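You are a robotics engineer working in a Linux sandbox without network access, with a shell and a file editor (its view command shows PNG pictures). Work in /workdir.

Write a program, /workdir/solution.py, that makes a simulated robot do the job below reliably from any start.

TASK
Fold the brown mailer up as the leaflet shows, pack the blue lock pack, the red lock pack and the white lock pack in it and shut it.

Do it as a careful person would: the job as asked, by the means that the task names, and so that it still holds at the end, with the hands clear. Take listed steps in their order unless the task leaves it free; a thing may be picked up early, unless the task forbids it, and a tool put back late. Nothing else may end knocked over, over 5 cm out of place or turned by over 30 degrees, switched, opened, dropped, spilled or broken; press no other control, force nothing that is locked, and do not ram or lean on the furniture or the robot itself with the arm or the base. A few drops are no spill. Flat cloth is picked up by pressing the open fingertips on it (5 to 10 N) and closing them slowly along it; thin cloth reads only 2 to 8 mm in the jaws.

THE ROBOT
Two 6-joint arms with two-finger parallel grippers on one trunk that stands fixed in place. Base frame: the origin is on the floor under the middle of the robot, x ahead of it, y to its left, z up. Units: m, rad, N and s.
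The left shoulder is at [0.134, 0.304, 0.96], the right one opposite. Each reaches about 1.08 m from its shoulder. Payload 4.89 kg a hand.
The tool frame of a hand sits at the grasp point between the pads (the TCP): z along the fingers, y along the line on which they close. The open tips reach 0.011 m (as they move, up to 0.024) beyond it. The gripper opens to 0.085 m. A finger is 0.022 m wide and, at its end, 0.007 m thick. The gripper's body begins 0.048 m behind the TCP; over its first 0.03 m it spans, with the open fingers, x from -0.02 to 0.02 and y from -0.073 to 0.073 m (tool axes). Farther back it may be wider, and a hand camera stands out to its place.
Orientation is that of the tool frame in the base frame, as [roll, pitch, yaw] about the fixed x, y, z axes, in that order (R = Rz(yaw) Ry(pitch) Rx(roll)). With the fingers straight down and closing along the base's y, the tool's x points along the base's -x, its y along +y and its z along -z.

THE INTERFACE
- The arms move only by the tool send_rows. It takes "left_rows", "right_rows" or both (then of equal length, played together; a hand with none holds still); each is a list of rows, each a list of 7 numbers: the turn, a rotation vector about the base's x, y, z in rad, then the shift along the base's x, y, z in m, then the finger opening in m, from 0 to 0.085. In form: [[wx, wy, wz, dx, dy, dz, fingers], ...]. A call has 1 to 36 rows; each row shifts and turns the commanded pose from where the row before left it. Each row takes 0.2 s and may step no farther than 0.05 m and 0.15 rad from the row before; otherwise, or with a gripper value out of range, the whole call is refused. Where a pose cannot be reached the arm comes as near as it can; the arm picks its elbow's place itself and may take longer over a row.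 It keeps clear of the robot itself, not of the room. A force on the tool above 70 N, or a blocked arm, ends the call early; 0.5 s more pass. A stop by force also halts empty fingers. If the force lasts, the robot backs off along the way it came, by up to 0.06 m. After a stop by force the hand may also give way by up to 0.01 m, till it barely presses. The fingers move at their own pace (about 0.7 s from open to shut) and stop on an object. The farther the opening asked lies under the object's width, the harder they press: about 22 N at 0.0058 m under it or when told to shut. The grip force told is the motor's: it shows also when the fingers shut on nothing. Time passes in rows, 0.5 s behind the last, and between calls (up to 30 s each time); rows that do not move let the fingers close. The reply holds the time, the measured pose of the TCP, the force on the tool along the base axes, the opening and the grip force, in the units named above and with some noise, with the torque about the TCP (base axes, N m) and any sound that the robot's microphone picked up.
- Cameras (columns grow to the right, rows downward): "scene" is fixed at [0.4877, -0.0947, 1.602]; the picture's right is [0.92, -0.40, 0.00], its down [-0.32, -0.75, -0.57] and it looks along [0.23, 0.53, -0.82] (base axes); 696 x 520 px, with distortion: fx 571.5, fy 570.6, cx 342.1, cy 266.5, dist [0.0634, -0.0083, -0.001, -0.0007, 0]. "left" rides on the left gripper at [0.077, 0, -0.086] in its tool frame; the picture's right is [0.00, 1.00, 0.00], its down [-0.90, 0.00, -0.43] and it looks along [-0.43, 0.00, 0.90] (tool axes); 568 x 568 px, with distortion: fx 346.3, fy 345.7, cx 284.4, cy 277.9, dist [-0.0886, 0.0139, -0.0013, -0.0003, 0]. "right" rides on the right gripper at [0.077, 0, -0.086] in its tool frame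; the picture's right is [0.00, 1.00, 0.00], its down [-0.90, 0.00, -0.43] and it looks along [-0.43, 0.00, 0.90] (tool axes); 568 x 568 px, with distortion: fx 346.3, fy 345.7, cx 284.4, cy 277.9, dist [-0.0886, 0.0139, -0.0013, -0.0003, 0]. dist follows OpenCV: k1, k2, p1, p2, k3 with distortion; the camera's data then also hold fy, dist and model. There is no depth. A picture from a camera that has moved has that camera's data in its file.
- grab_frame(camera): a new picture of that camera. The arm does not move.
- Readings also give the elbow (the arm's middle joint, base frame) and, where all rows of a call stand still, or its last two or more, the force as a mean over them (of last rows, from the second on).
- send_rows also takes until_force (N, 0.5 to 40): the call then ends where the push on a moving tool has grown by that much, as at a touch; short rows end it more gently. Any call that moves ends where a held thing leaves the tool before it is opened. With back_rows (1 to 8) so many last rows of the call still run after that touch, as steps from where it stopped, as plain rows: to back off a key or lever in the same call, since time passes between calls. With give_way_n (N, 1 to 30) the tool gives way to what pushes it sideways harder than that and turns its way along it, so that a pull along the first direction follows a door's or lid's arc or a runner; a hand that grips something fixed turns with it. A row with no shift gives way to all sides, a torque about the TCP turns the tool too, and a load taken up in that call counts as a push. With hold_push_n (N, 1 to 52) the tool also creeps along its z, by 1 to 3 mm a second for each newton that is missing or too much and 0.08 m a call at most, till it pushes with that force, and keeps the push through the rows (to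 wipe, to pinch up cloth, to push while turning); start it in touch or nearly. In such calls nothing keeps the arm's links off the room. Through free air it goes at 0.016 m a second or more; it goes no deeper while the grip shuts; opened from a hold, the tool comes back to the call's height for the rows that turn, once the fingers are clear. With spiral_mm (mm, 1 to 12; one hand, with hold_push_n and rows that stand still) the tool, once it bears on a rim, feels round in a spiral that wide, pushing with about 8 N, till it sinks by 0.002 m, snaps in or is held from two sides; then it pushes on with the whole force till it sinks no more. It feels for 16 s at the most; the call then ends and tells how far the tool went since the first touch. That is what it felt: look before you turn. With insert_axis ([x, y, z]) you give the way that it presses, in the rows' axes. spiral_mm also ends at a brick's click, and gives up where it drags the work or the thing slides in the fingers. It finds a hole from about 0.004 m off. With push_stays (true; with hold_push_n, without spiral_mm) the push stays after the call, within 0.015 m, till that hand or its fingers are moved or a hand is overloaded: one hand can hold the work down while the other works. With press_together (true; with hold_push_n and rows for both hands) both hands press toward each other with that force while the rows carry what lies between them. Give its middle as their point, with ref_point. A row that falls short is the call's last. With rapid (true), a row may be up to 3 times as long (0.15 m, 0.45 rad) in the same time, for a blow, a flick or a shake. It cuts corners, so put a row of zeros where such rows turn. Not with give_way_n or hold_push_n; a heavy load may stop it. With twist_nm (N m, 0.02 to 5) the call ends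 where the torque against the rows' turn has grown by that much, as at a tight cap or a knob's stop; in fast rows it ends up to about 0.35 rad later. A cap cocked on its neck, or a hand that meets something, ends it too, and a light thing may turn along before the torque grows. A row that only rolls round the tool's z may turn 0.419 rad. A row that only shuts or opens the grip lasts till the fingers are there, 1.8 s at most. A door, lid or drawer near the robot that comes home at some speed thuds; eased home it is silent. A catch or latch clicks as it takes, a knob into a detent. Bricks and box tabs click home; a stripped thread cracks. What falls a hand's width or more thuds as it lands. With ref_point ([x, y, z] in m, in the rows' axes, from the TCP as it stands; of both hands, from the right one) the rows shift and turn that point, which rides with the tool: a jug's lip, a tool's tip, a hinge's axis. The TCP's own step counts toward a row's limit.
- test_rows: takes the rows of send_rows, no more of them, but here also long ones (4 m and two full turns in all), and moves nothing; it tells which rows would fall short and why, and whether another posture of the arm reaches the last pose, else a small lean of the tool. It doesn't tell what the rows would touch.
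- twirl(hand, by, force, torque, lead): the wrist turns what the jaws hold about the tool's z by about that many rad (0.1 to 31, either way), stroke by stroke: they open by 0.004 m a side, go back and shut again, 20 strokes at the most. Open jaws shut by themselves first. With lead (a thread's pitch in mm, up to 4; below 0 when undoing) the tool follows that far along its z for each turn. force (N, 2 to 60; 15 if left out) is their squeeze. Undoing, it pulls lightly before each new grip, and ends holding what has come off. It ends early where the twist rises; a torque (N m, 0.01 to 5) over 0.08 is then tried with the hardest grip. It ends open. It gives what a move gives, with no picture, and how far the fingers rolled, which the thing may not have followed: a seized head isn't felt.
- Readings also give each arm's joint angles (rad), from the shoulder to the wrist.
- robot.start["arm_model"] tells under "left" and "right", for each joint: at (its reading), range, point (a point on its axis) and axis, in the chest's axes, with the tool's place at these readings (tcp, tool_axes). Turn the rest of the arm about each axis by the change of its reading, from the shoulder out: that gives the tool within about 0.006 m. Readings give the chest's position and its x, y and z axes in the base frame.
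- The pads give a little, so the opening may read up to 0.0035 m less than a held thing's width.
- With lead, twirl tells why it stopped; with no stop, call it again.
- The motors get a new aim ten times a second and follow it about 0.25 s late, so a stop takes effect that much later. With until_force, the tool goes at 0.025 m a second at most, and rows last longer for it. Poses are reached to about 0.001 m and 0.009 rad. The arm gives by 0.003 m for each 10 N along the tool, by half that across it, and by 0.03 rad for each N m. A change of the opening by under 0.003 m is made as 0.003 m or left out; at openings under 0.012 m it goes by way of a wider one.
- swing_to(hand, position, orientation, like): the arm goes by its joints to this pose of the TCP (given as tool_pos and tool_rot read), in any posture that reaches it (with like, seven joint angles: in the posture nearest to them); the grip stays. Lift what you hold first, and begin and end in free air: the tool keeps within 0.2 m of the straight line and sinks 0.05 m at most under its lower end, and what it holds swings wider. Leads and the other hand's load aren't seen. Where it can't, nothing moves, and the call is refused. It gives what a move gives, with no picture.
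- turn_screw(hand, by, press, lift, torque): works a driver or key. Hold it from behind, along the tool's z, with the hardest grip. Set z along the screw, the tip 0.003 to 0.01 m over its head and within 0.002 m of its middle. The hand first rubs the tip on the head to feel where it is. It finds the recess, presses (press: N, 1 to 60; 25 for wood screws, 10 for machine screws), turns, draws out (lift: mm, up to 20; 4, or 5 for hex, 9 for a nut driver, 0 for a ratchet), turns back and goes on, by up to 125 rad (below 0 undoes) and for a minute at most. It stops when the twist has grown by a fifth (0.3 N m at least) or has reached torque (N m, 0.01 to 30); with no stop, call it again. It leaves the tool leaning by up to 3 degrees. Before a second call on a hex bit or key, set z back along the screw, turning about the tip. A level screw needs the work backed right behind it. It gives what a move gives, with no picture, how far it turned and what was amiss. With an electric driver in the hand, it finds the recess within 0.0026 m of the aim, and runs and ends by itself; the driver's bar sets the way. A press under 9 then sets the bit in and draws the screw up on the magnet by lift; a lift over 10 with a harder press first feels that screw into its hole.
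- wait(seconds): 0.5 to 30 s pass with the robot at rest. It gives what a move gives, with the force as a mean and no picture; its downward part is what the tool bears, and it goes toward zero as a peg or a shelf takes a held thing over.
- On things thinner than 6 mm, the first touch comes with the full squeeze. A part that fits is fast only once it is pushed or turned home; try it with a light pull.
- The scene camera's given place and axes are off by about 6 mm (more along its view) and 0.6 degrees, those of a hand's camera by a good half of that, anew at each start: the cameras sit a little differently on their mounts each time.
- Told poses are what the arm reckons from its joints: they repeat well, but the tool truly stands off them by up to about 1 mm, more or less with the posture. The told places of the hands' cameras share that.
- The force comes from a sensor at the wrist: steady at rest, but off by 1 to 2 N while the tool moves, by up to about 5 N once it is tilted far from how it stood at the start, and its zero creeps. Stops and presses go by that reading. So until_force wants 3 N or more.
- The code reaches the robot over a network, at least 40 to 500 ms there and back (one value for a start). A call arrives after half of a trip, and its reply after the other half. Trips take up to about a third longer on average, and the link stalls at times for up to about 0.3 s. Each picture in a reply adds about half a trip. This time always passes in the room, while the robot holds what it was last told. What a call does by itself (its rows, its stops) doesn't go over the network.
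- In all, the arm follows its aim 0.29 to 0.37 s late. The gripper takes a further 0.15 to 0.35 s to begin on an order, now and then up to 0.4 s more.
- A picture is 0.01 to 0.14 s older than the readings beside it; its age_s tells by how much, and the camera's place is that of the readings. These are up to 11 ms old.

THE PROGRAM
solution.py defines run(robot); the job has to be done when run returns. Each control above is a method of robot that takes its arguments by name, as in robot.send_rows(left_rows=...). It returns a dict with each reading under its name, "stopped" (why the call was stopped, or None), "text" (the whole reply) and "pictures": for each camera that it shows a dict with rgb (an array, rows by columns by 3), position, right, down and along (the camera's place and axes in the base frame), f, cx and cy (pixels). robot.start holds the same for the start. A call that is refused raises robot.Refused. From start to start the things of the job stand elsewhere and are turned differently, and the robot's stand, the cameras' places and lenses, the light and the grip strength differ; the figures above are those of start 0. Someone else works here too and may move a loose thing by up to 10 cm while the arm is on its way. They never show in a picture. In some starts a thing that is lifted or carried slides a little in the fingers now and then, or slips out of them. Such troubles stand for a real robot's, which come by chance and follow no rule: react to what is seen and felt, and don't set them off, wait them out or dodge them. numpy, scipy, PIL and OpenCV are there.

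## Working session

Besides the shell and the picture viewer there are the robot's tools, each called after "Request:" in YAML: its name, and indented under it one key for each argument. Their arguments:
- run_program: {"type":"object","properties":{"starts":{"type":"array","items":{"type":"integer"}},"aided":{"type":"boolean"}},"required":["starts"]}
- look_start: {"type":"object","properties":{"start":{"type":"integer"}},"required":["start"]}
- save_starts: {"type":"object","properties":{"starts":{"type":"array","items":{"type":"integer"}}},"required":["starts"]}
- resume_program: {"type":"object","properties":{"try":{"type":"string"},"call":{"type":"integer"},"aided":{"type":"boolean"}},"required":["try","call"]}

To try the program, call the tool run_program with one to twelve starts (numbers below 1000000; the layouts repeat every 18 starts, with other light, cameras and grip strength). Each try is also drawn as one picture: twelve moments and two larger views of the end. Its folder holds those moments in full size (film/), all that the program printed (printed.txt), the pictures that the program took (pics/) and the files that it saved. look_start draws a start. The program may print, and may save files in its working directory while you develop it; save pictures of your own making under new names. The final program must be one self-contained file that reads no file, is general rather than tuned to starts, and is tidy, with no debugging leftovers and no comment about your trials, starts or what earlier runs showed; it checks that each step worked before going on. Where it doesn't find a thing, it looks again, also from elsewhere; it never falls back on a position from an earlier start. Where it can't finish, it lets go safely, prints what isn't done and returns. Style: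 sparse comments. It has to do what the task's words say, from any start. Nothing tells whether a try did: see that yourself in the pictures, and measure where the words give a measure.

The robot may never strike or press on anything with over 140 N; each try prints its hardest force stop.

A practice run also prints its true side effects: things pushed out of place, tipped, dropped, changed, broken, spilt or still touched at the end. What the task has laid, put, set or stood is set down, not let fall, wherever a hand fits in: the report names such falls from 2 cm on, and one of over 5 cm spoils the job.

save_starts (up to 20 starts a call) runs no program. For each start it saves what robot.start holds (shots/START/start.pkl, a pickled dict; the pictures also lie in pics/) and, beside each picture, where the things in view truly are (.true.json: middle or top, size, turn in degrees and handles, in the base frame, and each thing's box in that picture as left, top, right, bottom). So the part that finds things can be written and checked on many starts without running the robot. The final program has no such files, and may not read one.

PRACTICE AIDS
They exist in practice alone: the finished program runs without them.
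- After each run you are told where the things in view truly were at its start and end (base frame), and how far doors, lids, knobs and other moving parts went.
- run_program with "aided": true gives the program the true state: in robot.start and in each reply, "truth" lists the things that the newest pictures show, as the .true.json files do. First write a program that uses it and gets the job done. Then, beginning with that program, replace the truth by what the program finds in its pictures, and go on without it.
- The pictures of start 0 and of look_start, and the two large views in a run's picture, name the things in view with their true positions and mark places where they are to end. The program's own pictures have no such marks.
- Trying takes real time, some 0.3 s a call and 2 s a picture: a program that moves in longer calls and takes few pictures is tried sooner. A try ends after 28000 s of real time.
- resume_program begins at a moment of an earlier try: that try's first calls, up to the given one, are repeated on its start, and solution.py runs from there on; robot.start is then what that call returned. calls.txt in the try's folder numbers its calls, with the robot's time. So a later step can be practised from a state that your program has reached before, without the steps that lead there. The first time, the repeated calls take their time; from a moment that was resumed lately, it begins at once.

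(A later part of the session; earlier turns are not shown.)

```bash
cd /workdir/dev; cat core.py model.py
```

```text
import itertools
import math
import re

import cv2
import numpy as np
from scipy.spatial.distance import cdist
from scipy.spatial.transform import Rotation

# Lengths are in mm and angles in degrees, except where the robot is spoken to.
HANDS = ('left', 'right')
HAND = {-1: 'left', 1: 'right'}
SIDE = {'left': -1, 'right': 1}
OTHER = {'left': 'right', 'right': 'left'}
ALONG_X, UP = np.array([1.0, 0.0, 0.0]), np.array([0.0, 0.0, 1.0])
OPEN = 85.0


class Trouble(Exception):
    pass


def vec(*a):
    return np.array(a, float)


def norm(v):
    return float(np.linalg.norm(v))


def sin(a):
    return math.sin(math.radians(a))


def cos(a):
    return math.cos(math.radians(a))


def heading(a):
    return vec(cos(a), sin(a), 0)


def bearing(v):
    return math.degrees(math.atan2(v[1], v[0]))


def wrap(a):
    return (a + 180) % 360 - 180


def arc(a, b, step=8):
    return np.linspace(a, b, max(1, math.ceil(abs(b - a) / step)) + 1)[1:]


def turn(axis, a):
    """The rotation about a unit axis."""
    x, y, z = axis
    K = np.array([[0, -z, y], [z, 0, -x], [-y, x, 0]], float)
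    return np.eye(3) + sin(a) * K + (1 - cos(a)) * K @ K


def tool(camera, lean_to=0.0, lean=0.0):
    """Fingers down with the camera towards one bearing, then leant so that the wrist goes towards another."""
    return turn(heading(lean_to + 90), lean) @ np.column_stack([heading(camera), heading(camera - 90), -UP])


def tool_angles(R):
    lean, lean_to = math.degrees(math.acos(np.clip(-R[2, 2], -1, 1))), bearing(-R[:, 2])
    return bearing(turn(heading(lean_to + 90), -lean) @ R[:, 0]), lean_to, lean


def tip_length(gap):
    return float(np.interp(gap, [0, 20, 40, 60, 75, 85], [24, 24.3, 22.6, 19, 14.8, 11]))


class Pose:
    """A hand's pose, given by the point midway between its fingertips."""

    def __init__(self, tip, R, gap):
        self.tip, self.R, self.gap = np.asarray(tip, float), R, float(gap)

    @property
    def tcp(self):
        return self.tip - self.R[:, 2] * tip_length(self.gap)

    def moved(self, d):
        return Pose(self.tip + d, self.R, self.gap)

    def back(self, d):
        return self.moved(-d * self.R[:, 2])

    def opened(self, gap):
        return Pose(self.tip, self.R, gap)

    def spheres(self):
        """Centres and radii of balls that stand for the hand; the last is its camera."""
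        g = self.gap / 2
        finger = ((g + 4, -9, 12), (g + 5, -28, 13), (g + 16, -50, 19), (50, -80, 22))
        s = np.array([(0, k * y, z, r) for k in (-1, 1) for y, z, r in finger]
                     + [(0, 0, -90, 28), (0, 0, -145, 42), (0, 0, -195, 42), (0, 0, -255, 55), (-44, 0, -122, 25), (82, 0, -120, 27)])
        return self.tip + s[:, :3] @ self.R.T, s[:, 3]


class Frame:
    """A frame that lies on the bench top."""

    def __init__(self, origin, yaw):
        self.o, self.yaw, self.R = np.asarray(origin, float), wrap(yaw), turn(UP, yaw)

    def at(self, *p):
        return self.o + np.asarray(p[0] if len(p) == 1 else (p + (0,))[:3], float) @ self.R.T

    def local(self, p):
        return (np.asarray(p, float) - self.o) @ self.R

    def pose(self, tip, R, gap):
        return Pose(self.at(tip), self.R @ R, gap)

    def sub(self, x, y, yaw=0.0):
        return Frame(self.at(x, y), self.yaw + yaw)

    def towards(self, goal, step=12.0, pivot=0.0):
        """Frames from this one to the goal, with the point at y = pivot going straight."""
        a, b, change = self.at(0, pivot), goal.at(0, pivot), wrap(goal.yaw - self.yaw)
        n = max(2, math.ceil(abs(change) / 4), math.ceil(norm(b - a) / step))
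        return [Frame(a + (b - a) * t, self.yaw + change * t).sub(0, -pivot) for t in np.linspace(0, 1, n + 1)]


class Rig:
    """The two arms."""

    def __init__(self, robot):
        self.robot, self.last = robot, robot.start
        chest, axes = np.array(self.last['chest position']), np.array(self.last['chest axes'])
        self.base = {h: 1000 * (chest + np.array(self.last['arm_model'][h]['point'][0]) @ axes) for h in HANDS}
        self.aim = {h: self.measured(h) for h in HANDS}
        self.bench, self.keep_off, self.carrying, self.clicks = 0.0, np.zeros((0, 3)), None, 0

    def gap(self, h):
        return 1000 * self.last[h + '_finger_gap']

    def force(self, h):
        return np.array(self.last.get(h + '_mean force', self.last[h + '_ft_force']))

    def measured(self, h, gap=None):
        R = Rotation.from_euler('xyz', self.last[h + '_tool_rot']).as_matrix()
        gap = min(OPEN, max(0.0, self.gap(h))) if gap is None else gap
        return Pose(1000 * np.array(self.last[h + '_tool_pos']) + R[:, 2] * tip_length(gap), R, gap)

    def home(self, h, point):
        return bearing(self.base[h] - point)

    def note(self, reply):
        self.last = reply
        self.clicks += len(re.findall(r'heard:[^\n]*click', reply['text']))

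    def wait(self, seconds):
        self.note(self.robot.wait(seconds=seconds))

    def joints(self, h, pose):
        """Joint angles (rad) with the elbow up and the arm's corner points, or None out of reach."""
        s, z = SIDE[h], pose.R[:, 2]
        wrist = pose.tcp - 242 * z - self.base[h]
        far = math.hypot(wrist[0], wrist[1])
        if far < 170:
            return None
        swing = math.atan2(wrist[1], wrist[0]) - s * math.asin(134 / far)
        out, across = vec(math.cos(swing), math.sin(swing), 0), s * vec(-math.sin(swing), math.cos(swing), 0)
        pitch = math.atan2(z @ out, -z[2])
        link = out * math.cos(pitch) + UP * math.sin(pitch)
        knee = wrist - 100 * link
        c = ((knee @ out) ** 2 + knee[2] ** 2 - 425 ** 2 - 392 ** 2) / (2 * 425 * 392)
        if abs(c) > 0.995:
            return None
        q3 = math.acos(c)
        q2 = math.atan2(knee @ out, knee[2]) - math.atan2(392 * math.sin(q3), 425 + 392 * c)
        q6 = s * math.atan2(link @ pose.R[:, 1], -link @ pose.R[:, 0])
        q = vec(s * swing, q2, q3, q2 + q3 + pitch, math.acos(np.clip(z @ across, -1, 1)), q6)
        elbow = 425 * (out * math.sin(q2) + UP * math.cos(q2))
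        return q, self.base[h] + np.array([elbow, knee - 134 * across, knee, wrist])

    def ease(self, h, *poses):
        """How far (rad) the joints keep from their limits and from a stretched arm or wrist; negative out of reach."""
        worst, before = 1.0, None
        for pose in poses:
            found = self.joints(h, pose)
            if found is None:
                return -1.0
            q = found[0]
            jump = before is not None and abs(q[5] - before) > math.pi
            worst, before = min(worst, q[2] - 0.2, 2.8 - q[2], q[3] + 1.05, 4.65 - q[3], q[4] - 0.1, 2.9 - q[4], 2.98 - abs(q[5]), 1 - 2 * jump), q[5]
        return worst

    def move(self, h, *poses, step=45.0, swing=8.0, rest=0, **options):
        """Goes through the poses in straight lines and tells why it was stopped, if it was."""
        rows, reached, a = [], [], self.aim[h]
        for b in poses:
            w = Rotation.from_matrix(b.R @ a.R.T).as_rotvec()
            n = max(1, math.ceil(max(norm(b.tip - a.tip), norm(b.tcp - a.tcp)) / step - 1e-6), math.ceil(math.degrees(norm(w)) / swing - 1e-6))
            before = a
            for i in range(1, n + 1):
                now = Pose(a.tip + (b.tip - a.tip) * i / n, Rotation.from_rotvec(w * i / n).as_matrix() @ a.R, b.gap)
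                shift = (b.tcp - a.tcp) / n if a.gap != b.gap else now.tcp - before.tcp
                rows.append([float(x) for x in (*(w / n), *(shift / 1000), b.gap / 1000)])
                reached.append(now)
                before = now
            a = b
        moving = len(rows)
        rows += [[0.0] * 6 + [a.gap / 1000]] * rest
        reached += [a] * rest
        for i in range(0, len(rows), 36):
            self.note(self.robot.send_rows(**{h + '_rows': rows[i:i + 36]}, **options))
            aim = self.aim[h] = reached[min(i + 36, len(rows)) - 1]
            stopped = self.last['stopped']
            if stopped:
                other = self.aim[OTHER[h]]
                self.aim = {k: self.measured(k, self.aim[k].gap) for k in HANDS}
                if 'left the tool' not in stopped or self.carrying:
                    return stopped
                # Fingers that only press on the card are sometimes taken for a grip.
                if norm(other.tip - self.aim[OTHER[h]].tip) > 2:
                    self.move(OTHER[h], other, step=5)
                row = re.search(r'row (\d+)', stopped)
                todo = reached[min(i + (int(row[1]) if row else 1), moving - 1):moving]
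                return self.move(h, *todo, step=step, swing=swing, rest=rest, **options)
            there = self.measured(h, aim.gap)
            if norm(there.tcp - aim.tcp) > 5 + norm(self.force(h)):
                self.aim[h] = there
                return 'out of reach'
        return None

    def go(self, h, *poses, **options):
        stopped = self.move(h, *poses, **options)
        if stopped:
            raise Trouble(f'the {h} hand was stopped: {stopped}')

    def route(self, h, a, b):
        """Poses from a to b that turn the camera the way round that the wrist allows."""
        ends = []
        for p in (a, b):
            camera, lean_to, lean = tool_angles(p.R)
            found, home = self.joints(h, p), self.home(h, p.tcp - 242 * p.R[:, 2])
            ends.append((camera, -SIDE[h] * math.degrees(found[0][5]) if found else wrap(camera - home), heading(lean_to) * lean, home))
        (c0, n0, l0, h0), (c1, n1, l1, h1) = ends
        change = n1 - n0 + wrap(h1 - h0)
        change += wrap(c1 - c0 - change)
        n = max(1, math.ceil((abs(change) + norm(l1 - l0)) / 10), math.ceil(max(abs(change), norm(l1 - l0)) / 8), math.ceil(norm(b.tip - a.tip) / 40))
        way = []
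        for t in np.arange(1, n + 1) / n:
            lean = l0 + (l1 - l0) * t
            way.append(Pose(a.tip + (b.tip - a.tip) * t, tool(c0 + change * t, bearing(lean), norm(lean)), b.gap))
        return way

    def body(self, h, pose):
        """Balls for the hand, its wrist and its forearm."""
        centres, radii = pose.spheres()
        found = self.joints(h, pose)
        if found is None:
            return centres, radii
        elbow, bend, knee, _ = found[1]
        arm = np.vstack([knee, np.linspace(bend, elbow, 6)])
        return np.vstack([centres, arm]), np.concatenate([radii, [58] * len(arm)])

    def clearance(self, h, pose):
        centres, radii = self.body(h, pose)
        if self.carrying == h:
            centres, radii = np.vstack([centres, pose.tip + np.outer([-22, 22], pose.R[:, 0])]), np.append(radii, [18, 18])
        others, sizes = self.body(OTHER[h], self.aim[OTHER[h]])
        points, sizes = np.vstack([others, self.keep_off]), np.concatenate([sizes, np.zeros(len(self.keep_off))])
        return (cdist(centres, points) - radii[:, None] - sizes).min()

    def travel(self, h, goal):
        """Goes through free air: straight if that is clear of the work and the other hand, else over or round."""
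        a = self.aim[h]
        if norm(goal.tip - a.tip) < 0.1 and np.allclose(goal.R, a.R, atol=1e-3) and goal.gap == a.gap:
            return
        need = min(18, self.clearance(h, a) - 2, self.clearance(h, goal) - 2)
        ways = []
        for height, back in ((0, 0), (120, 0), (170, 0), (0, 120), (225, 0), (170, 120), (225, 120), (280, 60), (225, 220)):
            via = [p.moved(UP * max(0, self.bench + height - p.tip[2]) + heading(self.home(h, goal.tip)) * back) for p in (a, goal)]
            stops = [a] + (via if height or back else []) + [goal]
            way = [p for u, v in zip(stops, stops[1:]) for p in self.route(h, u, v)]
            room = min(self.clearance(h, p) for p in way) - need
            ways.append((min(0, room) + 300 * min(0, self.ease(h, *way) - min(0, self.ease(h, a), self.ease(h, goal))), way))
            if ways[-1][0] == 0:
                break
        self.go(h, *max(ways, key=lambda w: w[0])[1], swing=8.5)


BOARD = 3.0
WALL_Y, SIDE_X, EAR_X, WING_X, LID_Y, TUCK_Y = 46.4, 88.3, 85.0, 77.0, 93.4, 182.9


def blank_panels():
    """The flat blank: for each panel its parent, a point of its crease, the way it leaves the crease, its outline."""
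    def both_halves(half):
        return half + [(-x, y) for x, y in half[::-1]]

    corner = [(52.5 + 20 * cos(a), 203 + 20 * sin(a)) for a in (0, 30, 60, 90)]
    panels = {
        'base': (None, (0, 0), (0, 0), both_halves([(SIDE_X, -WALL_Y), (SIDE_X, WALL_Y)])),
        'front': ('base', (0, -WALL_Y), (0, -1), both_halves([(EAR_X, -WALL_Y), (EAR_X, -92.5), (10, -92.5), (7, -85.4), (1, -82.5)])),
        'back': ('base', (0, WALL_Y), (0, 1), both_halves([(EAR_X, WALL_Y), (EAR_X, LID_Y)])),
        'lid': ('back', (0, LID_Y), (0, 1), both_halves([(WING_X, LID_Y), (WING_X, TUCK_Y)])),
        'tuck': ('lid', (0, TUCK_Y), (0, 1), both_halves([(72.5, TUCK_Y)] + corner)),
    }
    ear = [(EAR_X, 48.5), (123.5, 48.5), (126.5, 51.5), (126.5, 76), (103, 91), (EAR_X, 91)]
    for s in (-1, 1):
        for name, parent, x, outline in (
                ('front ear', 'front', EAR_X, [(a, -b) for a, b in ear]),
                ('back ear', 'back', EAR_X, ear),
                ('wing', 'lid', WING_X, [(WING_X, 96), (94, 110), (109, 123), (114.5, 135), (114.5, 163), (WING_X, 176)]),
                ('outer', 'base', SIDE_X, [(SIDE_X, -48), (135.4, -48), (135.4, 48), (SIDE_X, 48)]),
                ('top', ('outer', s), 135.4, [(135.4, -44), (142, -44), (142, 44), (135.4, 44)]),
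                ('inner', ('top', s), 142, [(142, -44), (186, -41), (186, 41), (142, 44)])):
            panels[name, s] = (parent, (s * x, 0), (s, 0), [(s * a, b) for a, b in outline])
    return panels


PANELS = blank_panels()


def folded(angles):
    """For each panel the turn and shift that take it from the flat blank to where these crease angles put it."""
    placed = {}
    for name, (parent, crease, out, _) in PANELS.items():
        if parent is None:
            placed[name] = np.eye(3), np.zeros(3)
            continue
        R, t = placed[parent]
        S, c = turn((out[1], -out[0], 0), angles.get(name, 0.0)), vec(*crease, BOARD / 2)
        placed[name] = R @ S, t + R @ (c - S @ c)
    return placed


def panel_points(outline, spacing=12):
    poly = np.array(outline, np.float32)
    xs, ys = (np.linspace(a, b, 2 + int((b - a) / spacing)) for a, b in zip(poly.min(0), poly.max(0)))
    inside = [(x, y) for x in xs for y in ys if cv2.pointPolygonTest(poly, (float(x), float(y)), True) > -0.5]
    return np.array([(x, y, BOARD / 2) for x, y in inside + outline])


SURFACE = {name: panel_points(panel[3]) for name, panel in PANELS.items()}


def surface(M, angles):
    return M.at(np.vstack([SURFACE[name] @ R.T + t for name, (R, t) in folded(angles).items()]))
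```

```bash
cd /workdir/dev; cat see.py poses.py
```

```text
class View:
    """One picture with its camera."""

    def __init__(self, picture, camera, mount, screens):
        self.picture, self.camera, self.mount = picture, camera, mount
        self.told = np.array([picture[k] for k in ('right', 'down', 'along')], float)
        self.eye = 1000 * np.array(picture['position'])
        centres, radii = screens
        apart = np.linalg.norm(centres - self.eye, axis=1) > radii + 5
        self.screens = centres[apart] - self.eye, radii[apart]
        self.rgb = np.asarray(picture['rgb'], np.float32)
        self.logs = np.log(cv2.GaussianBlur(self.rgb, (0, 0), 0.8) + 8)
        self.yellow = self.logs[..., 1] - self.logs[..., 2]

    def project(self, points, mount=None):
        mount = self.mount if mount is None else mount
        p = (points - self.eye) @ self.told.T
        p = p + np.cross(np.radians(mount[3:]), p) + mount[:3]
        z = np.maximum(p[..., 2], 1.0)
        x, y = np.clip(p[..., 0] / z, -1.3, 1.3), np.clip(p[..., 1] / z, -1.3, 1.3)
        k1, k2, p1, p2, k3 = self.picture['dist']
        r2 = x * x + y * y
        k = 1 + r2 * (k1 + r2 * (k2 + r2 * k3))
        return np.stack([self.picture['f'] * (x * k + 2 * p1 * x * y + p2 * (r2 + 2 * x * x)) + self.picture['cx'],
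                         self.picture['fy'] * (y * k + p1 * (r2 + 2 * y * y) + 2 * p2 * x * y) + self.picture['cy']], -1)

    def sees(self, points, margin=4):
        """Which points lie in the picture with no part of the robot before them."""
        flat = points.reshape(-1, 3)
        uv, rays = self.project(flat), flat - self.eye
        far = np.linalg.norm(rays, axis=1)
        seen = (uv > margin).all(1) & (uv < np.array(self.rgb.shape[1::-1]) - margin).all(1) & (rays @ self.told[2] > 20)
        for centre, radius in zip(*self.screens):
            along = rays @ centre / far
            seen &= (centre @ centre - along ** 2 > radius ** 2) | (along < 0) | (along > far)
        return seen.reshape(points.shape[:-1])

    def sample(self, image, uv):
        uv = uv.astype(np.float32)
        return cv2.remap(image, uv[..., 0], uv[..., 1], cv2.INTER_LINEAR, borderMode=cv2.BORDER_REPLICATE)


class Chart:
    """A square of the bench plane seen from above: where it is bare bench and where card."""

    def __init__(self, views, frame, half, cell):
        self.frame, self.cell = frame, cell
        self.n = int(half / cell)
        x, y = np.meshgrid(*[cell * np.arange(-self.n, self.n + 1.0)] * 2)
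        self.points = frame.at(np.stack([x, y, 0 * x], -1))
        self.layers = []
        for view in views:
            uv, seen = view.project(self.points), view.sees(self.points)
            yellow, logs = view.sample(view.yellow, uv), view.sample(view.logs, uv)
            bare = (yellow > 0.52) & (logs[..., 1] > 3.8)
            card = (yellow > 0.12) & ~bare & (np.abs(logs[..., 0] - logs[..., 1] - 0.15) < 0.2) & (logs[..., 1] > 3.6)
            self.layers.append((view, seen, seen & bare, seen & card))

    def cells(self, points):
        return self.frame.local(points)[..., :2] / self.cell + self.n

    def bare(self):
        """Cells that most of the views over them show as bare bench."""
        return 2 * sum(layer[2].astype(int) for layer in self.layers) > sum(layer[1].astype(int) for layer in self.layers)

    def seen(self):
        return np.any([layer[1] for layer in self.layers], 0)


def spot_mailer(views, middle, half, angles, yaws):
    """The pose near the middle at which the mailer's outline best parts card from bare bench, and how well."""
    cell, n = 4.0, 75
    chart, best = Chart(views, Frame(middle, 0), half + n * cell, cell), (-1.0, None)
    shapes = [np.array([(x, y, BOARD) for x, y in PANELS[name][3]]) @ R.T + t for name, (R, t) in folded(angles).items()]
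    for yaw in yaws:
        total = 0
        for view, _, bare, card in chart.layers:
            shadow = np.zeros((2 * n + 1, 2 * n + 1), np.uint8)
            for shape in shapes:
                p = Frame(middle, yaw).at(shape)
                p = view.eye + (p - view.eye) * ((view.eye[2] - middle[2]) / np.maximum(view.eye[2] - p[:, 2:], 50))
                cv2.fillPoly(shadow, [np.round((p - middle)[:, :2] / cell + n).astype(np.int32)], 1)
            ring = cv2.dilate(shadow, np.ones((9, 9))) - shadow
            rim = shadow - cv2.erode(shadow, np.ones((9, 9)))
            inside = (shadow / shadow.sum() + rim / rim.sum()).astype(np.float32) / 2
            total = total + cv2.matchTemplate(bare.astype(np.float32), (ring / ring.sum() - 1.5 * inside).astype(np.float32), cv2.TM_CCORR) \
                + cv2.matchTemplate(card.astype(np.float32), inside, cv2.TM_CCORR) * 0.6
        _, score, _, at = cv2.minMaxLoc(total / (1.6 * len(views)))
        if score > best[0]:
            best = score, Frame(middle + cell * vec(at[0] + n - chart.n, at[1] + n - chart.n, 0), yaw)
    return best


def bench_edge(views, near, robot):
    """The frame on the bench's front edge, abreast of a point, with y into the bench."""
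    chart = Chart(views, Frame(near, 0), 480, 2.0)
    bare = cv2.morphologyEx(chart.bare().astype(np.uint8), cv2.MORPH_OPEN, np.ones((3, 3)))
    inner = cv2.erode(chart.seen().astype(np.uint8), np.ones((7, 7))) > 0
    border = chart.points[(bare > cv2.erode(bare, np.ones((3, 3)))) & inner] - near
    solid = chart.points[cv2.erode(bare, np.ones((5, 5))) > 0][::20] - near
    if len(border) < 100 or len(solid) < 50:
        return None
    best = 0, 0.0, 0.0
    for a in bearing(near - robot) + np.arange(-88, 88, 0.5):
        depth, front = border @ heading(a), np.percentile(solid @ heading(a), 0.5)
        for offset in front - np.arange(0, 16, 2):
            best = max(best, (np.count_nonzero(np.abs(depth - offset) < 2.5), a, offset))
    count, a, offset = best
    if count < 70:
        return None
    edge = Frame(near + offset * heading(a), a - 90)
    for width in (4, 2.5, 2.5):
        p = edge.local(border + near)
        p = p[np.abs(p[:, 1]) < width]
        slope, shift = np.polyfit(p[:, 0], p[:, 1], 1)
        edge = edge.sub(0, shift, math.degrees(slope))
    return edge.sub(0, -1)


def outward(s):
    return 90 - 90 * s


def behind(M, R, crease, out, angle, radius, clear=0.0, up=UP):
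    """The shut fingertips against the outer face of a flap that stands at this angle."""
    along, normal = out * cos(angle) + up * sin(angle), out * sin(angle) - up * cos(angle)
    stand = BOARD / 2 + clear + 7 * abs(normal @ R[:, 1]) + 11 * abs(normal @ R[:, 0])
    return M.pose(crease + radius * along + stand * normal, R, 0)


def wall_pose(M, s, w, angle, radius, x):
    """Behind the back (w = 1) or front (w = -1) wall of a blank whose side s overhangs the bench."""
    return behind(M, tool(outward(s), 90 * w, 45), vec(s * x, w * WALL_Y, 1.5), vec(0, w, 0), angle, radius)


def ear_pose(M, s, w, wall, angle, clear=0.0, radius=32):
    z = np.interp(angle, [0, 70], [11, 16])
    crease = vec(s * EAR_X, w * (WALL_Y + (z + 4) * cos(wall) / sin(wall)), z)
    return behind(M, tool(-90, outward(s), 48), crease, s * ALONG_X, angle, radius, clear, vec(0, -w, 0))


def side_pose(M, s, angle, y):
    crease = vec(s * SIDE_X, np.interp(angle, [45, 80], [y, 0]), 1.5)
    return behind(M, tool(-90, outward(s), 45), crease, s * ALONG_X, angle, np.interp(angle, [20, 60], [82, 76]))


def side_fork(M, s, lean, gap, x, z):
    """The open hand astride a side wall, given by the inner edge of its outer fingertip."""
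    return M.pose(vec(s * (x - gap / 2 * cos(lean)), 0, z + gap / 2 * sin(lean)), tool(-90, outward(s), lean), gap)


def lid_axes(wall, lid):
    """The lid's crease, the way the lid leaves it, and the way its inner face looks."""
    a = wall + lid
    return vec(0, WALL_Y + 47 * cos(wall), 1.5 + 47 * sin(wall)), vec(0, cos(a), sin(a)), vec(0, -sin(a), cos(a))


def wing_pose(M, s, wall, lid, angle, clear=0.0, radius=31, give=10):
    """Behind a wing, allowing for the lid giving way to the push."""
    R = turn(ALONG_X, wall + lid - 90) @ tool(-90, outward(s), 68)
    crease, along, inner = lid_axes(wall, lid + give * cos(angle))
    return behind(M, R, crease + s * WING_X * ALONG_X + 46 * along, s * ALONG_X, angle, radius, clear, inner)


def tuck_grip(M, s, wall, lid, angle, gap):
    """Holding the tuck flap from the side."""
    crease, along, inner = lid_axes(wall, lid)
    tip = crease + (TUCK_Y - LID_Y) * along + 28 * (along * cos(angle) + inner * sin(angle)) + s * 42 * ALONG_X
    return M.pose(tip, tool(90 + s * (wall + lid + angle), outward(s), 90), gap)


def lid_fork(M, s, lid, tuck, gap=None, slant=None):
    """The open hand astride the tuck flap's crease: the rear fingertip on the lid, the front one on the flap."""
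    crease, along, inner = lid_axes(90, lid)
    rear = vec(-27.5, -1.5)
    span = 21 * vec(cos(tuck), sin(tuck)) + 1.5 * vec(sin(tuck), -cos(tuck)) - rear
    gap, slant = gap or norm(span), bearing(span) if slant is None else slant
    u, n = rear + gap / 2 * vec(cos(slant), sin(slant))
    tip = crease + s * 25 * ALONG_X + (TUCK_Y - LID_Y + u) * along + n * inner
    return M.pose(tip, turn(ALONG_X, lid + slant - 90) @ tool(outward(s)), gap)


def rim_hold(M, s):
    return M.pose(vec(s * 93, 0, 47), tool(outward(s), outward(s), 12), 50)


def base_hold(M, s, x, lean):
    return M.pose(vec(s * x, 12, BOARD), tool(-90, -90, lean), 36)


def pack_grip(P, lean, gap, crosswise=False):
    """Astride a pack that lies along y, with the camera and the lean towards -y or, crosswise, towards -x."""
    P = P.sub(0, 0, -90 * crosswise)
    return P.pose(vec(0, 6 * sin(lean), 9), tool(-90, -90, lean), gap)
```

```bash
cd /workdir/dev; cat job.py
```

```text
class Job:
    def __init__(self, robot):
        self.rig, self.robot = Rig(robot), robot
        self.rig.bench = BENCH_GUESS
        self.mounts = {c: np.zeros(6) for c in HANDS + ('scene',)}
        self.M, self.B, self.angles, self.packs, self.holder = None, None, {}, {}, None
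        self.done = []

    # Looking

    def snap(self, camera, picture=None):
        rig = self.rig
        balls = [rig.body(h, rig.measured(h)) for h in HANDS]
        screens = np.vstack([b[0] for b in balls]), np.concatenate([b[1] for b in balls])
        return View(picture or self.robot.grab_frame(camera=camera)['pictures'][camera], camera, self.mounts[camera], screens)

    def gaze(self, h, target, distance, azimuth, tilt, roll=0):
        """A pose from which the hand's camera sees the target; it gives way towards the arm till it is in reach."""
        home = self.rig.home(h, target)
        for t in np.linspace(0, 1, 9):
            a = azimuth + wrap(home - azimuth) * t
            for lean in np.arange(tilt, max(tilt, 25 + 45 * t) + 1, 6):
                ray = -heading(a) * sin(lean) - UP * cos(lean)
                R = turn(ray, roll) @ tool(a, a, lean - 11)
                pose = Pose(target - distance * ray - R @ vec(77, 0, -97), R, OPEN)
                if self.rig.ease(h, pose) > 0.1:
                    return pose
        raise Trouble(f'the {h} hand cannot look there')

    def view_from(self, h, *where):
        self.rig.travel(h, self.gaze(h, *where))
        self.rig.move(h, rest=2)
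        return self.snap(h)

    def park(self, h):
        self.rig.travel(h, self.parking[h])

    def look(self):
        """Finds the mailer and the angles of its creases anew, with both hands."""
        flat = self.angles.get('front', 0) < 45
        target = self.M.at(0, 45, 25)
        order = sorted(HANDS, key=lambda h: norm(self.rig.aim[h].tip - target))
        for h in order:
            self.rig.travel(h, self.gaze(h, target, 390 if flat else 330, self.B.yaw - 90 + 52 * SIDE[h], 40))
        self.rig.move(order[1], rest=2)
        self.follow([self.snap(h) for h in HANDS])

    def expect(self, angles, M=None):
        self.angles.update(angles)
        self.M = M or self.M
        packs = [P.at(0, y, 22) for P in self.packs.values() for y in (-20, 0, 20)]
        self.rig.keep_off = np.vstack([surface(self.M, self.angles)] + packs)

    def survey(self):
        """Finds the blank, the bench's edge and the packs, and learns how the hand cameras sit."""
        rig = self.rig
        self.M = self.first_sight()
        views = []
        for h in HANDS:
            rig.travel(h, Pose(rig.base[h] + vec(400, 0, 130), tool(180), OPEN))
        for h in HANDS:
            target, away = self.M.at(0, 50), rig.aim[h]
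            home = rig.home(h, target)
            for distance, side, tilt, roll in ((400, -55, 28, -25), (340, 0, 38, 80), (400, 55, 28, 25), (430, 0, 8, 0)):
                views.append(self.view_from(h, target, distance, home + side, tilt, roll))
            rig.travel(h, away)
        self.calibrate(views)
        edge = bench_edge(views, self.M.o, vec(0, 0, rig.bench))
        if edge is None:
            raise Trouble("the bench's edge was not found")
        for h in HANDS:
            target, away = edge.at(SIDE[h] * 270, 170), rig.aim[h]
            views.append(self.view_from(h, target, 430, rig.home(h, target), 8))
            rig.travel(h, away)
        edge = bench_edge([v for v in views if edge.local(v.eye)[1] > -10] or views, self.M.o, vec(0, 0, rig.bench)) or edge
        self.find_packs(views)
        self.chart = Chart(views, edge, 560, 4.0)
        self.choose_place(edge)
        self.expect({})

    def choose_place(self, edge):
        """Picks the place along the edge, and which hand does what, by the arms' reach."""
        rig, best = self.rig, None
        for x in np.arange(-60, 61, 20):
            B = edge.sub(x, 0)
            F, G = B.sub(0, 11), B.sub(0, 62)
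            eases = [rig.ease(HAND[s], p) for s in (-1, 1) for p in (
                side_pose(F, s, -20, -36), ear_pose(F, s, 1, 90, -40), side_fork(F, s, 0, 40, 90, 33), base_hold(F, s, 22, 12),
                wing_pose(G, s, 88, -24, 0).back(70), wing_pose(G, s, 88, -24, 160))]
            roles = []
            for task in (self.wall_poses, self.tuck_poses, self.shut_poses):
                ease, s = max((min(rig.ease(h, *poses) for h, poses in task(B, s)), s) for s in (-1, 1))
                eases.append(ease)
                roles.append(s)
            score = min(min(eases), 0.2) - abs(x) / 2000
            if best is None or score > best[0]:
                best = score, B, roles
        _, self.B, (self.lid_side, self.tuck_side, self.shut_side) = best
        self.S, self.F, self.G = self.B.sub(-20 * self.lid_side, 35, -90 * self.lid_side), self.B.sub(0, 11), self.B.sub(0, 62)
        self.parking = {h: max((self.B.pose(vec(SIDE[h] * x, y, 240), tool(-90 + 40 * SIDE[h], -90 + 40 * SIDE[h], lean), OPEN)
                                for x, y, lean in ((300, -110, 25), (330, -30, 10), (250, -200, 20), (330, 30, 0))),
                               key=lambda p: min(0.3, rig.ease(h, p))) for h in HANDS}

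    @staticmethod
    def wall_poses(B, s):
        S = B.sub(-20 * s, 35, -90 * s)
        return ((HAND[s], [wall_pose(S, s, 1, -10, 160, 59).back(70), wall_pose(S, s, 1, 158, 35, -10)]),
                (HAND[-s], [wall_pose(S, s, -1, -30, 42, 59).back(70), wall_pose(S, s, -1, 158, 35, 59)]))

    @staticmethod
    def tuck_poses(B, s):
        return ((HAND[s], [tuck_grip(B.sub(0, 62), s, 88, -24, a, 7).back(d) for a, d in ((0, 100), (0, 0), (60, 0), (115, 0), (60, 100))]),)

    @staticmethod
    def shut_poses(B, s):
        G = B.sub(0, 62)
        return ((HAND[s], [lid_fork(G, s, -34, 0, 72, 88).back(75), lid_fork(G, s, 45, 58), lid_fork(G, s, 72, 108)]), (HAND[-s], [rim_hold(G, -s)]))

    # Touching

    def press(self, h, pose, force):
        """Comes straight down on the card at pose and pushes with about that force."""
        rig = self.rig
        pose = pose.moved(11 * abs(pose.R[2, 0]) * UP)
        rig.travel(h, pose.moved((75 if pose.tip[2] < rig.bench + 25 else 40) * UP))
        rig.go(h, pose.moved(6 * UP), step=10, until_force=6)
        rig.move(h, rest=4)
        zero, depth = rig.force(h)[2], force / 2.8
        for _ in range(4):
            rig.go(h, pose.moved(-depth * UP), step=5, rest=3)
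            felt = rig.force(h)[2] - zero
            if abs(felt - force) < 0.15 * force:
                break
            depth += np.clip((force - felt) / max(1.5, felt / depth), -5, 6)
        if felt < 0.5 * force:
            raise Trouble(f'the {h} hand found nothing to press on')

    def lift(self, h, height=90):
        self.rig.move(h, self.rig.aim[h].moved(20 * UP), step=10)
        self.rig.move(h, self.rig.aim[h].moved((height - 20) * UP))

    def scoop(self, h, pose):
        """Takes the shut fingertips down past the end of a flap that overhangs the bench."""
        under = pose
        self.rig.travel(h, under.back(75))
        self.rig.go(h, under, step=10, until_force=8)

    def edge_at(self, point, way):
        """How far the bench's edge lies from a point of the mailer, going one way in the mailer's frame."""
        return -self.B.local(self.M.at(point))[1] / (self.M.R @ way @ self.B.R[:, 1])

    # Moving the mailer

    def bring(self, goal, slack, reach):
        """Moves the mailer till points this far from its middle lie within the slack across the bench's edge."""
        for _ in range(7):
            off = goal.local(self.M.o) @ goal.R.T @ self.B.R
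            if abs(off[0]) < 25 and abs(off[1]) + reach * abs(sin(wrap(self.M.yaw - goal.yaw) / 2) * 2) < slack:
                return
            (self.carry if self.angles.get('front', 0) > 60 else self.drag)(goal)
            self.look()
        raise Trouble('the mailer could not be brought into place')

    def drag(self, goal):
        """Slides the flat blank with the open fingertips on one of its side walls."""
        rig, frames = self.rig, self.M.towards(goal, pivot=40)
        plans = []
        for h in HANDS:
            for s in (-1, 1):
                for camera in (0, 180):
                    way = []
                    for F in frames:
                        pose = F.pose(vec(s * 112, 0, BOARD), tool(camera), 72)
                        if self.B.local(F.at(s * 112, 0))[1] < 58 or rig.ease(h, *way[-1:], pose, pose.moved(75 * UP)) < 0.1:
                            break
                        way.append(pose)
                    plans.append((len(way), rig.ease(h, *way), h, way))
        n, _, h, way = max(plans, key=lambda p: p[:2])
        if n < 3:
            raise Trouble('the blank cannot be reached')
        self.park(OTHER[h])
        self.press(h, way[0], 12)
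        depth = rig.aim[h].tip - way[0].tip
        rig.go(h, *[p.moved(depth) for p in way[1:]], step=12.1, rest=3)
        self.expect({}, frames[n - 1])
        self.lift(h)

    def carry(self, goal):
        """Carries the tray by its front wall."""
        rig, wall, frames = self.rig, self.angles['front'], self.M.towards(goal)
        tip = vec(0, -WALL_Y - 17 * cos(wall), 1.5 + 17 * sin(wall))
        plans = [(h, [F.pose(tip, tool(camera, -90, 90 - wall), 0) for F in frames]) for h in HANDS for camera in (0, 180)]
        h, way = max(plans, key=lambda p: rig.ease(p[0], p[1][0].back(60), *p[1], p[1][-1].back(90)))
        self.park(OTHER[h])
        rig.travel(h, way[0].opened(30).back(60))
        rig.go(h, way[0].opened(30), step=10, until_force=6)
        rig.go(h, way[0], rest=4)
        if 1 < rig.gap(h) < 7:
            rig.carrying = h
            stopped = rig.move(h, *[p.moved(7 * UP) for p in way], way[-1], step=15, rest=2)
            rig.carrying = None
            at = min(range(len(way)), key=lambda i: norm(way[i].tip - rig.aim[h].tip))
            self.expect({}, frames[at] if stopped else goal)
        rig.move(h, rig.aim[h].opened(30), rest=4)
        rig.go(h, rig.aim[h].back(90))

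    # Folding

    def fold_wall(self, w, top):
        rig, s = self.rig, self.lid_side
        self.bring(self.S, 8, 200)
        M, h, name, end = self.M, HAND[s * w], 'back' if w > 0 else 'front', 176.6 if w > 0 else 46
        x = min(66, self.edge_at(vec(0, w * (WALL_Y + end), 0), s * ALONG_X) + 26)
        bite = 16 if w > 0 else 12
        self.park(OTHER[h])
        self.scoop(h, M.pose(vec(s * x, w * (WALL_Y + end - bite), -13.5 - bite), tool(outward(s), 90 * w, 45), 0))
        if w > 0:
            self.press(OTHER[h], M.pose(vec(-s * 22, -24, BOARD), tool(-90, -90, 35), 70), 28)
            keys = np.array([(0, 160, x), (30, 152, x), (70, 148, 50), (98, 135, 10), (101, 35, -10), (top, 35, -10)])
        else:
            self.press(OTHER[h], M.pose(vec(-s * 18, 11, BOARD), tool(-90, 90, 9), 60), 36)
            keys = np.array([(5, 35, x), (55, 35, x), (105, 35, 59), (top, 35, 59)])
        way = [wall_pose(M, s, w, *(a + (b - a) * t)) for a, b in zip(keys, keys[1:]) for t in np.arange(7) / 6]
        rig.go(h, *way, step=15, rest=3)
        for _ in range(4):
            short = way[-1].tip - rig.measured(h, 0).tip
            if norm(short) < 1 or norm(rig.aim[h].tip - way[-1].tip) > 15:
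                break
            rig.go(h, rig.aim[h].moved(short * min(1.2, 6 / norm(short))), step=3, rest=3)
        rig.wait(7)
        rig.go(h, *[wall_pose(M, s, w, a, np.interp(a, [80, top], [28, 35]), keys[-1][2]) for a in arc(top, 75, 15)], step=10)
        self.expect({name: 91, (name + ' ear', -1): -35, (name + ' ear', 1): -35, **({'lid': -24} if w > 0 else {})})
        rig.go(h, rig.aim[h].moved(M.R @ vec(0, 120, 0)) if w > 0 else rig.aim[h].back(70))
        self.lift(OTHER[h])

    def fold_ears(self, s, top):
        rig, h = self.rig, HAND[s]
        self.bring(self.F, 8, 150)
        self.park(h)
        self.press(OTHER[h], base_hold(self.M, -s, 22, 12), 26)
        for w, name in ((1, 'back'), (-1, 'front')):
            ear = name + ' ear', s
            if self.angles[ear] > EAR_IN:
                continue
            wall = self.angles[name]
            ready = ear_pose(self.M, s, w, wall, 0, 8 + 42 * sin(max(0, -self.angles[ear])), 27)
            rig.travel(h, ready.back(60))
            rig.go(h, ready, step=15)
            rig.go(h, *[ear_pose(self.M, s, w, wall, a) for a in arc(-1, top, 12)], step=10, rest=3)
            rig.wait(4)
            rig.go(h, *[ear_pose(self.M, s, w, wall, a) for a in arc(top, 85, 20)], ear_pose(self.M, s, w, wall, 80, 6), step=12)
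            self.expect({ear: 93, name: min(wall, 85)})
            rig.go(h, rig.aim[h].back(70))
        self.lift(OTHER[h])

    def roll_side(self, s):
        rig, h = self.rig, HAND[s]
        self.bring(self.F, 7, 170)
        M = self.M
        y = max(-42, -self.edge_at(vec(s * 190, 0, 0), vec(0, -1, 0)) - 25)
        self.park(OTHER[h])
        self.scoop(h, M.pose(vec(s * 171, y, -28.5), tool(-90, outward(s), 45), 0))
        self.press(OTHER[h], base_hold(M, -s, 22, 12), 26)
        rig.go(h, *[side_pose(M, s, a, y) for a in arc(-5, 88)], step=12, rest=2)
        rig.go(h, side_fork(M, s, 45, 40, 126, 44), step=7, rest=3)
        rig.go(h, side_fork(M, s, 45, 40, 105, 42), side_fork(M, s, 45, 40, 91, 33), step=6, rest=2)
        self.expect({('outer', s): 90, ('top', s): 50, ('inner', s): 10})
        self.lift(OTHER[h])
        self.park(OTHER[h])
        rig.go(h, *[side_fork(M, s, a, 40, 90.5, 33) for a in arc(45, 0, 5)], rest=2)
        rig.go(h, side_fork(M, s, 0, 34, 90.5, 14), step=5, rest=3)
        for gap, x in ((24, 90), (14, 90), (7, 88.5)):
            rig.go(h, side_fork(M, s, 0, gap, x, 14), step=2, rest=4)
        self.expect({('top', s): 80, ('inner', s): 100, ('front ear', s): 89, ('back ear', s): 89})
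        rig.go(h, side_fork(M, s, 0, 36, 103, 14), rest=4)
        rig.go(h, rig.aim[h].back(70))

    def click_side(self, s):
        """Presses a rolled side wall down till its tab clicks into the base."""
        h, before = HAND[s], self.rig.clicks
        self.park(OTHER[h])
        self.press(h, self.M.pose(vec(s * 84, 3, 49), tool(-90), 0), 24)
        self.lift(h)
        self.expect({('top', s): 84, ('inner', s): 95})
        return self.rig.clicks > before

    def fold_wing(self, s, top):
        rig, h = self.rig, HAND[s]
        self.bring(self.G, 10, 90)
        lid = self.M, s, self.angles['back'], self.angles['lid']
        ready = wing_pose(*lid, min(0, self.angles.get(('wing', s), 0)), 8, 27, 0)
        rig.travel(h, ready.back(70))
        self.press(OTHER[h], base_hold(self.M, -s, 14, 27), 24)
        rig.go(h, ready, step=20)
        rig.go(h, *[wing_pose(*lid, a) for a in arc(-1, top, 10)], step=10, rest=3)
        rig.wait(5)
        rig.go(h, *[wing_pose(*lid, a, give=0) for a in arc(top, 85, 20)], wing_pose(*lid, 80, 6, give=0), step=12)
        self.expect({('wing', s): 96})
        rig.go(h, rig.aim[h].back(70))
        self.lift(OTHER[h])

    def fold_tuck(self, top):
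        rig, s = self.rig, self.tuck_side
        self.bring(self.G, 10, 90)
        h, lid, start = HAND[s], (self.M, s, self.angles['back'], self.angles['lid']), self.angles.get('tuck', 0)
        ready = tuck_grip(*lid, start, 40)
        rig.travel(h, ready.back(100))
        self.press(OTHER[h], base_hold(self.M, -s, 14, 27), 24)
        rig.go(h, ready, step=20)
        rig.go(h, ready.opened(7), rest=4)
        rig.go(h, *[tuck_grip(*lid, a, 7) for a in arc(start, top)], rest=2)
        rig.wait(5)
        rig.go(h, *[tuck_grip(*lid, a, 7) for a in arc(top, 65)])
        rig.go(h, rig.aim[h].opened(25), rest=3)
        self.expect({'tuck': 58})
        rig.go(h, rig.aim[h].back(100))
        self.lift(OTHER[h])

    def shut(self):
        rig, s = self.rig, self.shut_side
        self.bring(self.G, 10, 90)
        M, h, start, tuck = self.M, HAND[s], self.angles['back'] + self.angles['lid'] - 100, self.angles['tuck']
        self.park(h)
        self.press(OTHER[h], rim_hold(M, -s), 24)
        ready = lid_fork(M, s, start, 0, 72, 88)
        rig.travel(h, ready.back(75))
        rig.go(h, ready, step=20)
        rig.go(h, *[lid_fork(M, s, a, 0, 72, np.interp(a, [start, 45], [88, 26])) for a in arc(start, 45)], rest=2)
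        rig.go(h, *[lid_fork(M, s, 45, 0, gap, 26) for gap in arc(72, 46, 4.5)], rest=2)
        rig.go(h, *[lid_fork(M, s, 45, a) for a in np.repeat([58, 75, 88, 98, 109], 2)], rest=3)
        rig.go(h, *[lid_fork(M, s, a, 109) for a in arc(45, 72, 3)], rest=2)
        gap = rig.aim[h].gap
        rig.go(h, *[lid_fork(M, s, np.interp(a, [0, 46], [84, 72]), 109, gap, a) for a in arc(46, 0, 6)], rest=2)
        rig.go(h, M.pose(vec(s * 10, -20, 55), tool(outward(s)), gap), step=4, rest=3)
        zero = rig.force(h)[2]
        for z in (50, 47, 44, 42):
            rig.go(h, M.pose(vec(s * 10, -20, z), tool(outward(s)), gap), step=3, rest=3)
            if rig.force(h)[2] - zero > 7:
                break
        rig.wait(4)
        self.expect({'lid': 91, 'tuck': 89, 'back': 91})
        self.lift(h)
        self.park(h)
        self.lift(OTHER[h])

    # Packs

    def grips(self, P, places):
        """Ways to take the pack at P and to set it down at one of the places, the easiest first."""
        rig, found = self.rig, []
        for crosswise, lean, h, flip, place in itertools.product((False, True), (12, 22, 32, 42), HANDS, (0, 180), places):
            gap = 82 if crosswise else 52
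            take, put = pack_grip(P.sub(0, 0, flip), lean, gap, crosswise), pack_grip(place, lean, gap, crosswise)
            ease = min(rig.ease(h, take.back(80), take, take.moved(35 * UP)), rig.ease(h, put, put.moved(75 * UP)))
            if ease > 0.03:
                found.append((min(ease, 0.4) - lean / 100 - crosswise, h, flip, lean, crosswise, place))
        return sorted(found, key=lambda g: -g[0])

    def free_spots(self, colour, avoid):
        """Places on the bare bench, clear of the points to avoid, nearest to the pack first."""
        chart = self.chart
        room = cv2.distanceTransform(chart.bare().astype(np.uint8), cv2.DIST_L2, 5) * chart.cell
        others = [P.o for c, P in self.packs.items() if c != colour]
        spots = chart.points[::3, ::3][room[::3, ::3] > 48]
        spots = spots[(cdist(spots[:, :2], avoid[:, :2]).min(1) > 68) & (cdist(spots, others).min(1) > 95) & (self.B.local(spots)[:, 1] < 310)]
        return spots[np.argsort(np.linalg.norm(spots - self.packs[colour].o, axis=1))]

    def move_aside(self, colour, avoid):
        for spot in self.free_spots(colour, avoid)[::4]:
            places = [Frame(spot, self.B.yaw + a) for a in (0, 45, -45, 90, -90)]
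            places = [p for p in places if any(not g[4] for g in self.grips(p, [self.G]))]
            if self.grips(self.packs[colour], places):
                return self.move_pack(colour, places)
        raise Trouble(f'there is no room for the {colour} pack')

    def move_pack(self, colour, places, into_box=False):
        rig = self.rig
        for _ in range(4):
            P = self.packs[colour]
            found = [g for g in self.grips(P, places) if not (into_box and g[4])]
            if not found:
                return False
            _, h, flip, lean, crosswise, place = found[0]
            gap, width = (82, 66) if crosswise else (52, 34)
            self.park(OTHER[h])
            rig.travel(h, pack_grip(P.sub(0, 0, flip), lean, gap, crosswise).back(80))
            rig.move(h, rest=2)
            self.check_pack(colour, self.snap(h))
            Q = self.packs[colour]
            if norm(Q.o - P.o) < 15 and abs(sin(Q.yaw - P.yaw)) < 0.25:
                break
        else:
            raise Trouble(f'the {colour} pack does not stay where it is')
        Q = Q.sub(0, 0, flip + 180 * (cos(Q.yaw - P.yaw) < 0))
        take, put = pack_grip(Q, lean, gap, crosswise), pack_grip(place, lean, width - 6, crosswise)
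        rig.go(h, take.back(40))
        rig.go(h, take, step=10, until_force=6)
        rig.go(h, take.opened(width - 6), rest=5)
        if abs(rig.gap(h) - width) > 5:
            raise Trouble(f'the {colour} pack is not in the fingers')
        del self.packs[colour]
        self.expect({})
        rig.carrying = h
        rig.go(h, rig.aim[h].moved(30 * UP), step=15)
        if into_box:
            side = np.sign(self.M.local(Q.o)[0])
            gate = put.moved(self.M.at(side * 150, 0, BOARD) - place.o)
            rig.travel(h, gate.moved(27 * UP))
            rig.go(h, gate.moved(56 * UP), put.moved(56 * UP - 4 * self.M.R[:, 1]), step=25)
        else:
            rig.travel(h, put.moved(30 * UP))
        touched = rig.move(h, put.moved(20 * UP), put.moved(-5 * UP), step=8, until_force=4)
        print('put', touched, np.round(rig.measured(h).tcp - put.tcp, 1), round(rig.gap(h), 1))
        rig.carrying = None
        rig.move(h, rig.aim[h].opened(width + 8), rest=4)
        self.packs[colour] = place
        rig.go(h, rig.aim[h].moved(25 * UP), rig.aim[h].moved(25 * UP).back(70), step=20)
        self.expect({})
        return True

    def swept(self):
        """Points of the bench that the mailer or a low hand will pass over."""
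        frames = self.M.towards(self.S, 25, 40) + self.S.towards(self.F, 25) + self.F.towards(self.G, 25)
        flat = surface(Frame(vec(0, 0, 0), 0), {})[::3]
        hands = [self.B.at(x, y) for x in np.arange(-225, 226, 25) for y in (30, 75)]
        return np.vstack([F.at(flat) for F in frames] + hands)

    def clear_bench(self):
        avoid = self.swept()
        for colour in COLOURS:
            outline = self.packs[colour].at([(x, y, 0) for x in (-17, 17) for y in (-33, 0, 33)])
            if cdist(outline[:, :2], avoid[:, :2]).min() < 20:
                self.move_aside(colour, avoid)

    def pack(self, colour, x):
        if not self.move_pack(colour, [Frame(self.M.at(x, 3, BOARD), self.M.yaw)], True):
            self.move_aside(colour, surface(self.M, self.angles))
            self.move_pack(colour, [Frame(self.M.at(x, 3, BOARD), self.M.yaw)], True)

    def work(self):
        self.survey()
        self.clear_bench()
        for w in (1, -1):
            self.fold_wall(w, 158); self.look()
        for s in (-1, 1):
            self.fold_ears(s, 162); self.look()
        for s in (1, -1):
            self.roll_side(s); self.look()
            print('click', self.click_side(s)); self.look()
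        self.fold_wing(-self.tuck_side, 162); self.look()
        self.fold_tuck(115); self.look()
        self.fold_wing(self.tuck_side, 162); self.look()
        for colour, x in zip(sorted(COLOURS, key=lambda c: self.M.local(self.packs[c].o)[0]), (-46, 0, 46)):
            self.pack(colour, x); self.look()
        self.shut(); self.look()


BENCH_GUESS, EAR_IN, COLOURS = 740.0, 80, ('blue', 'red', 'white')
```

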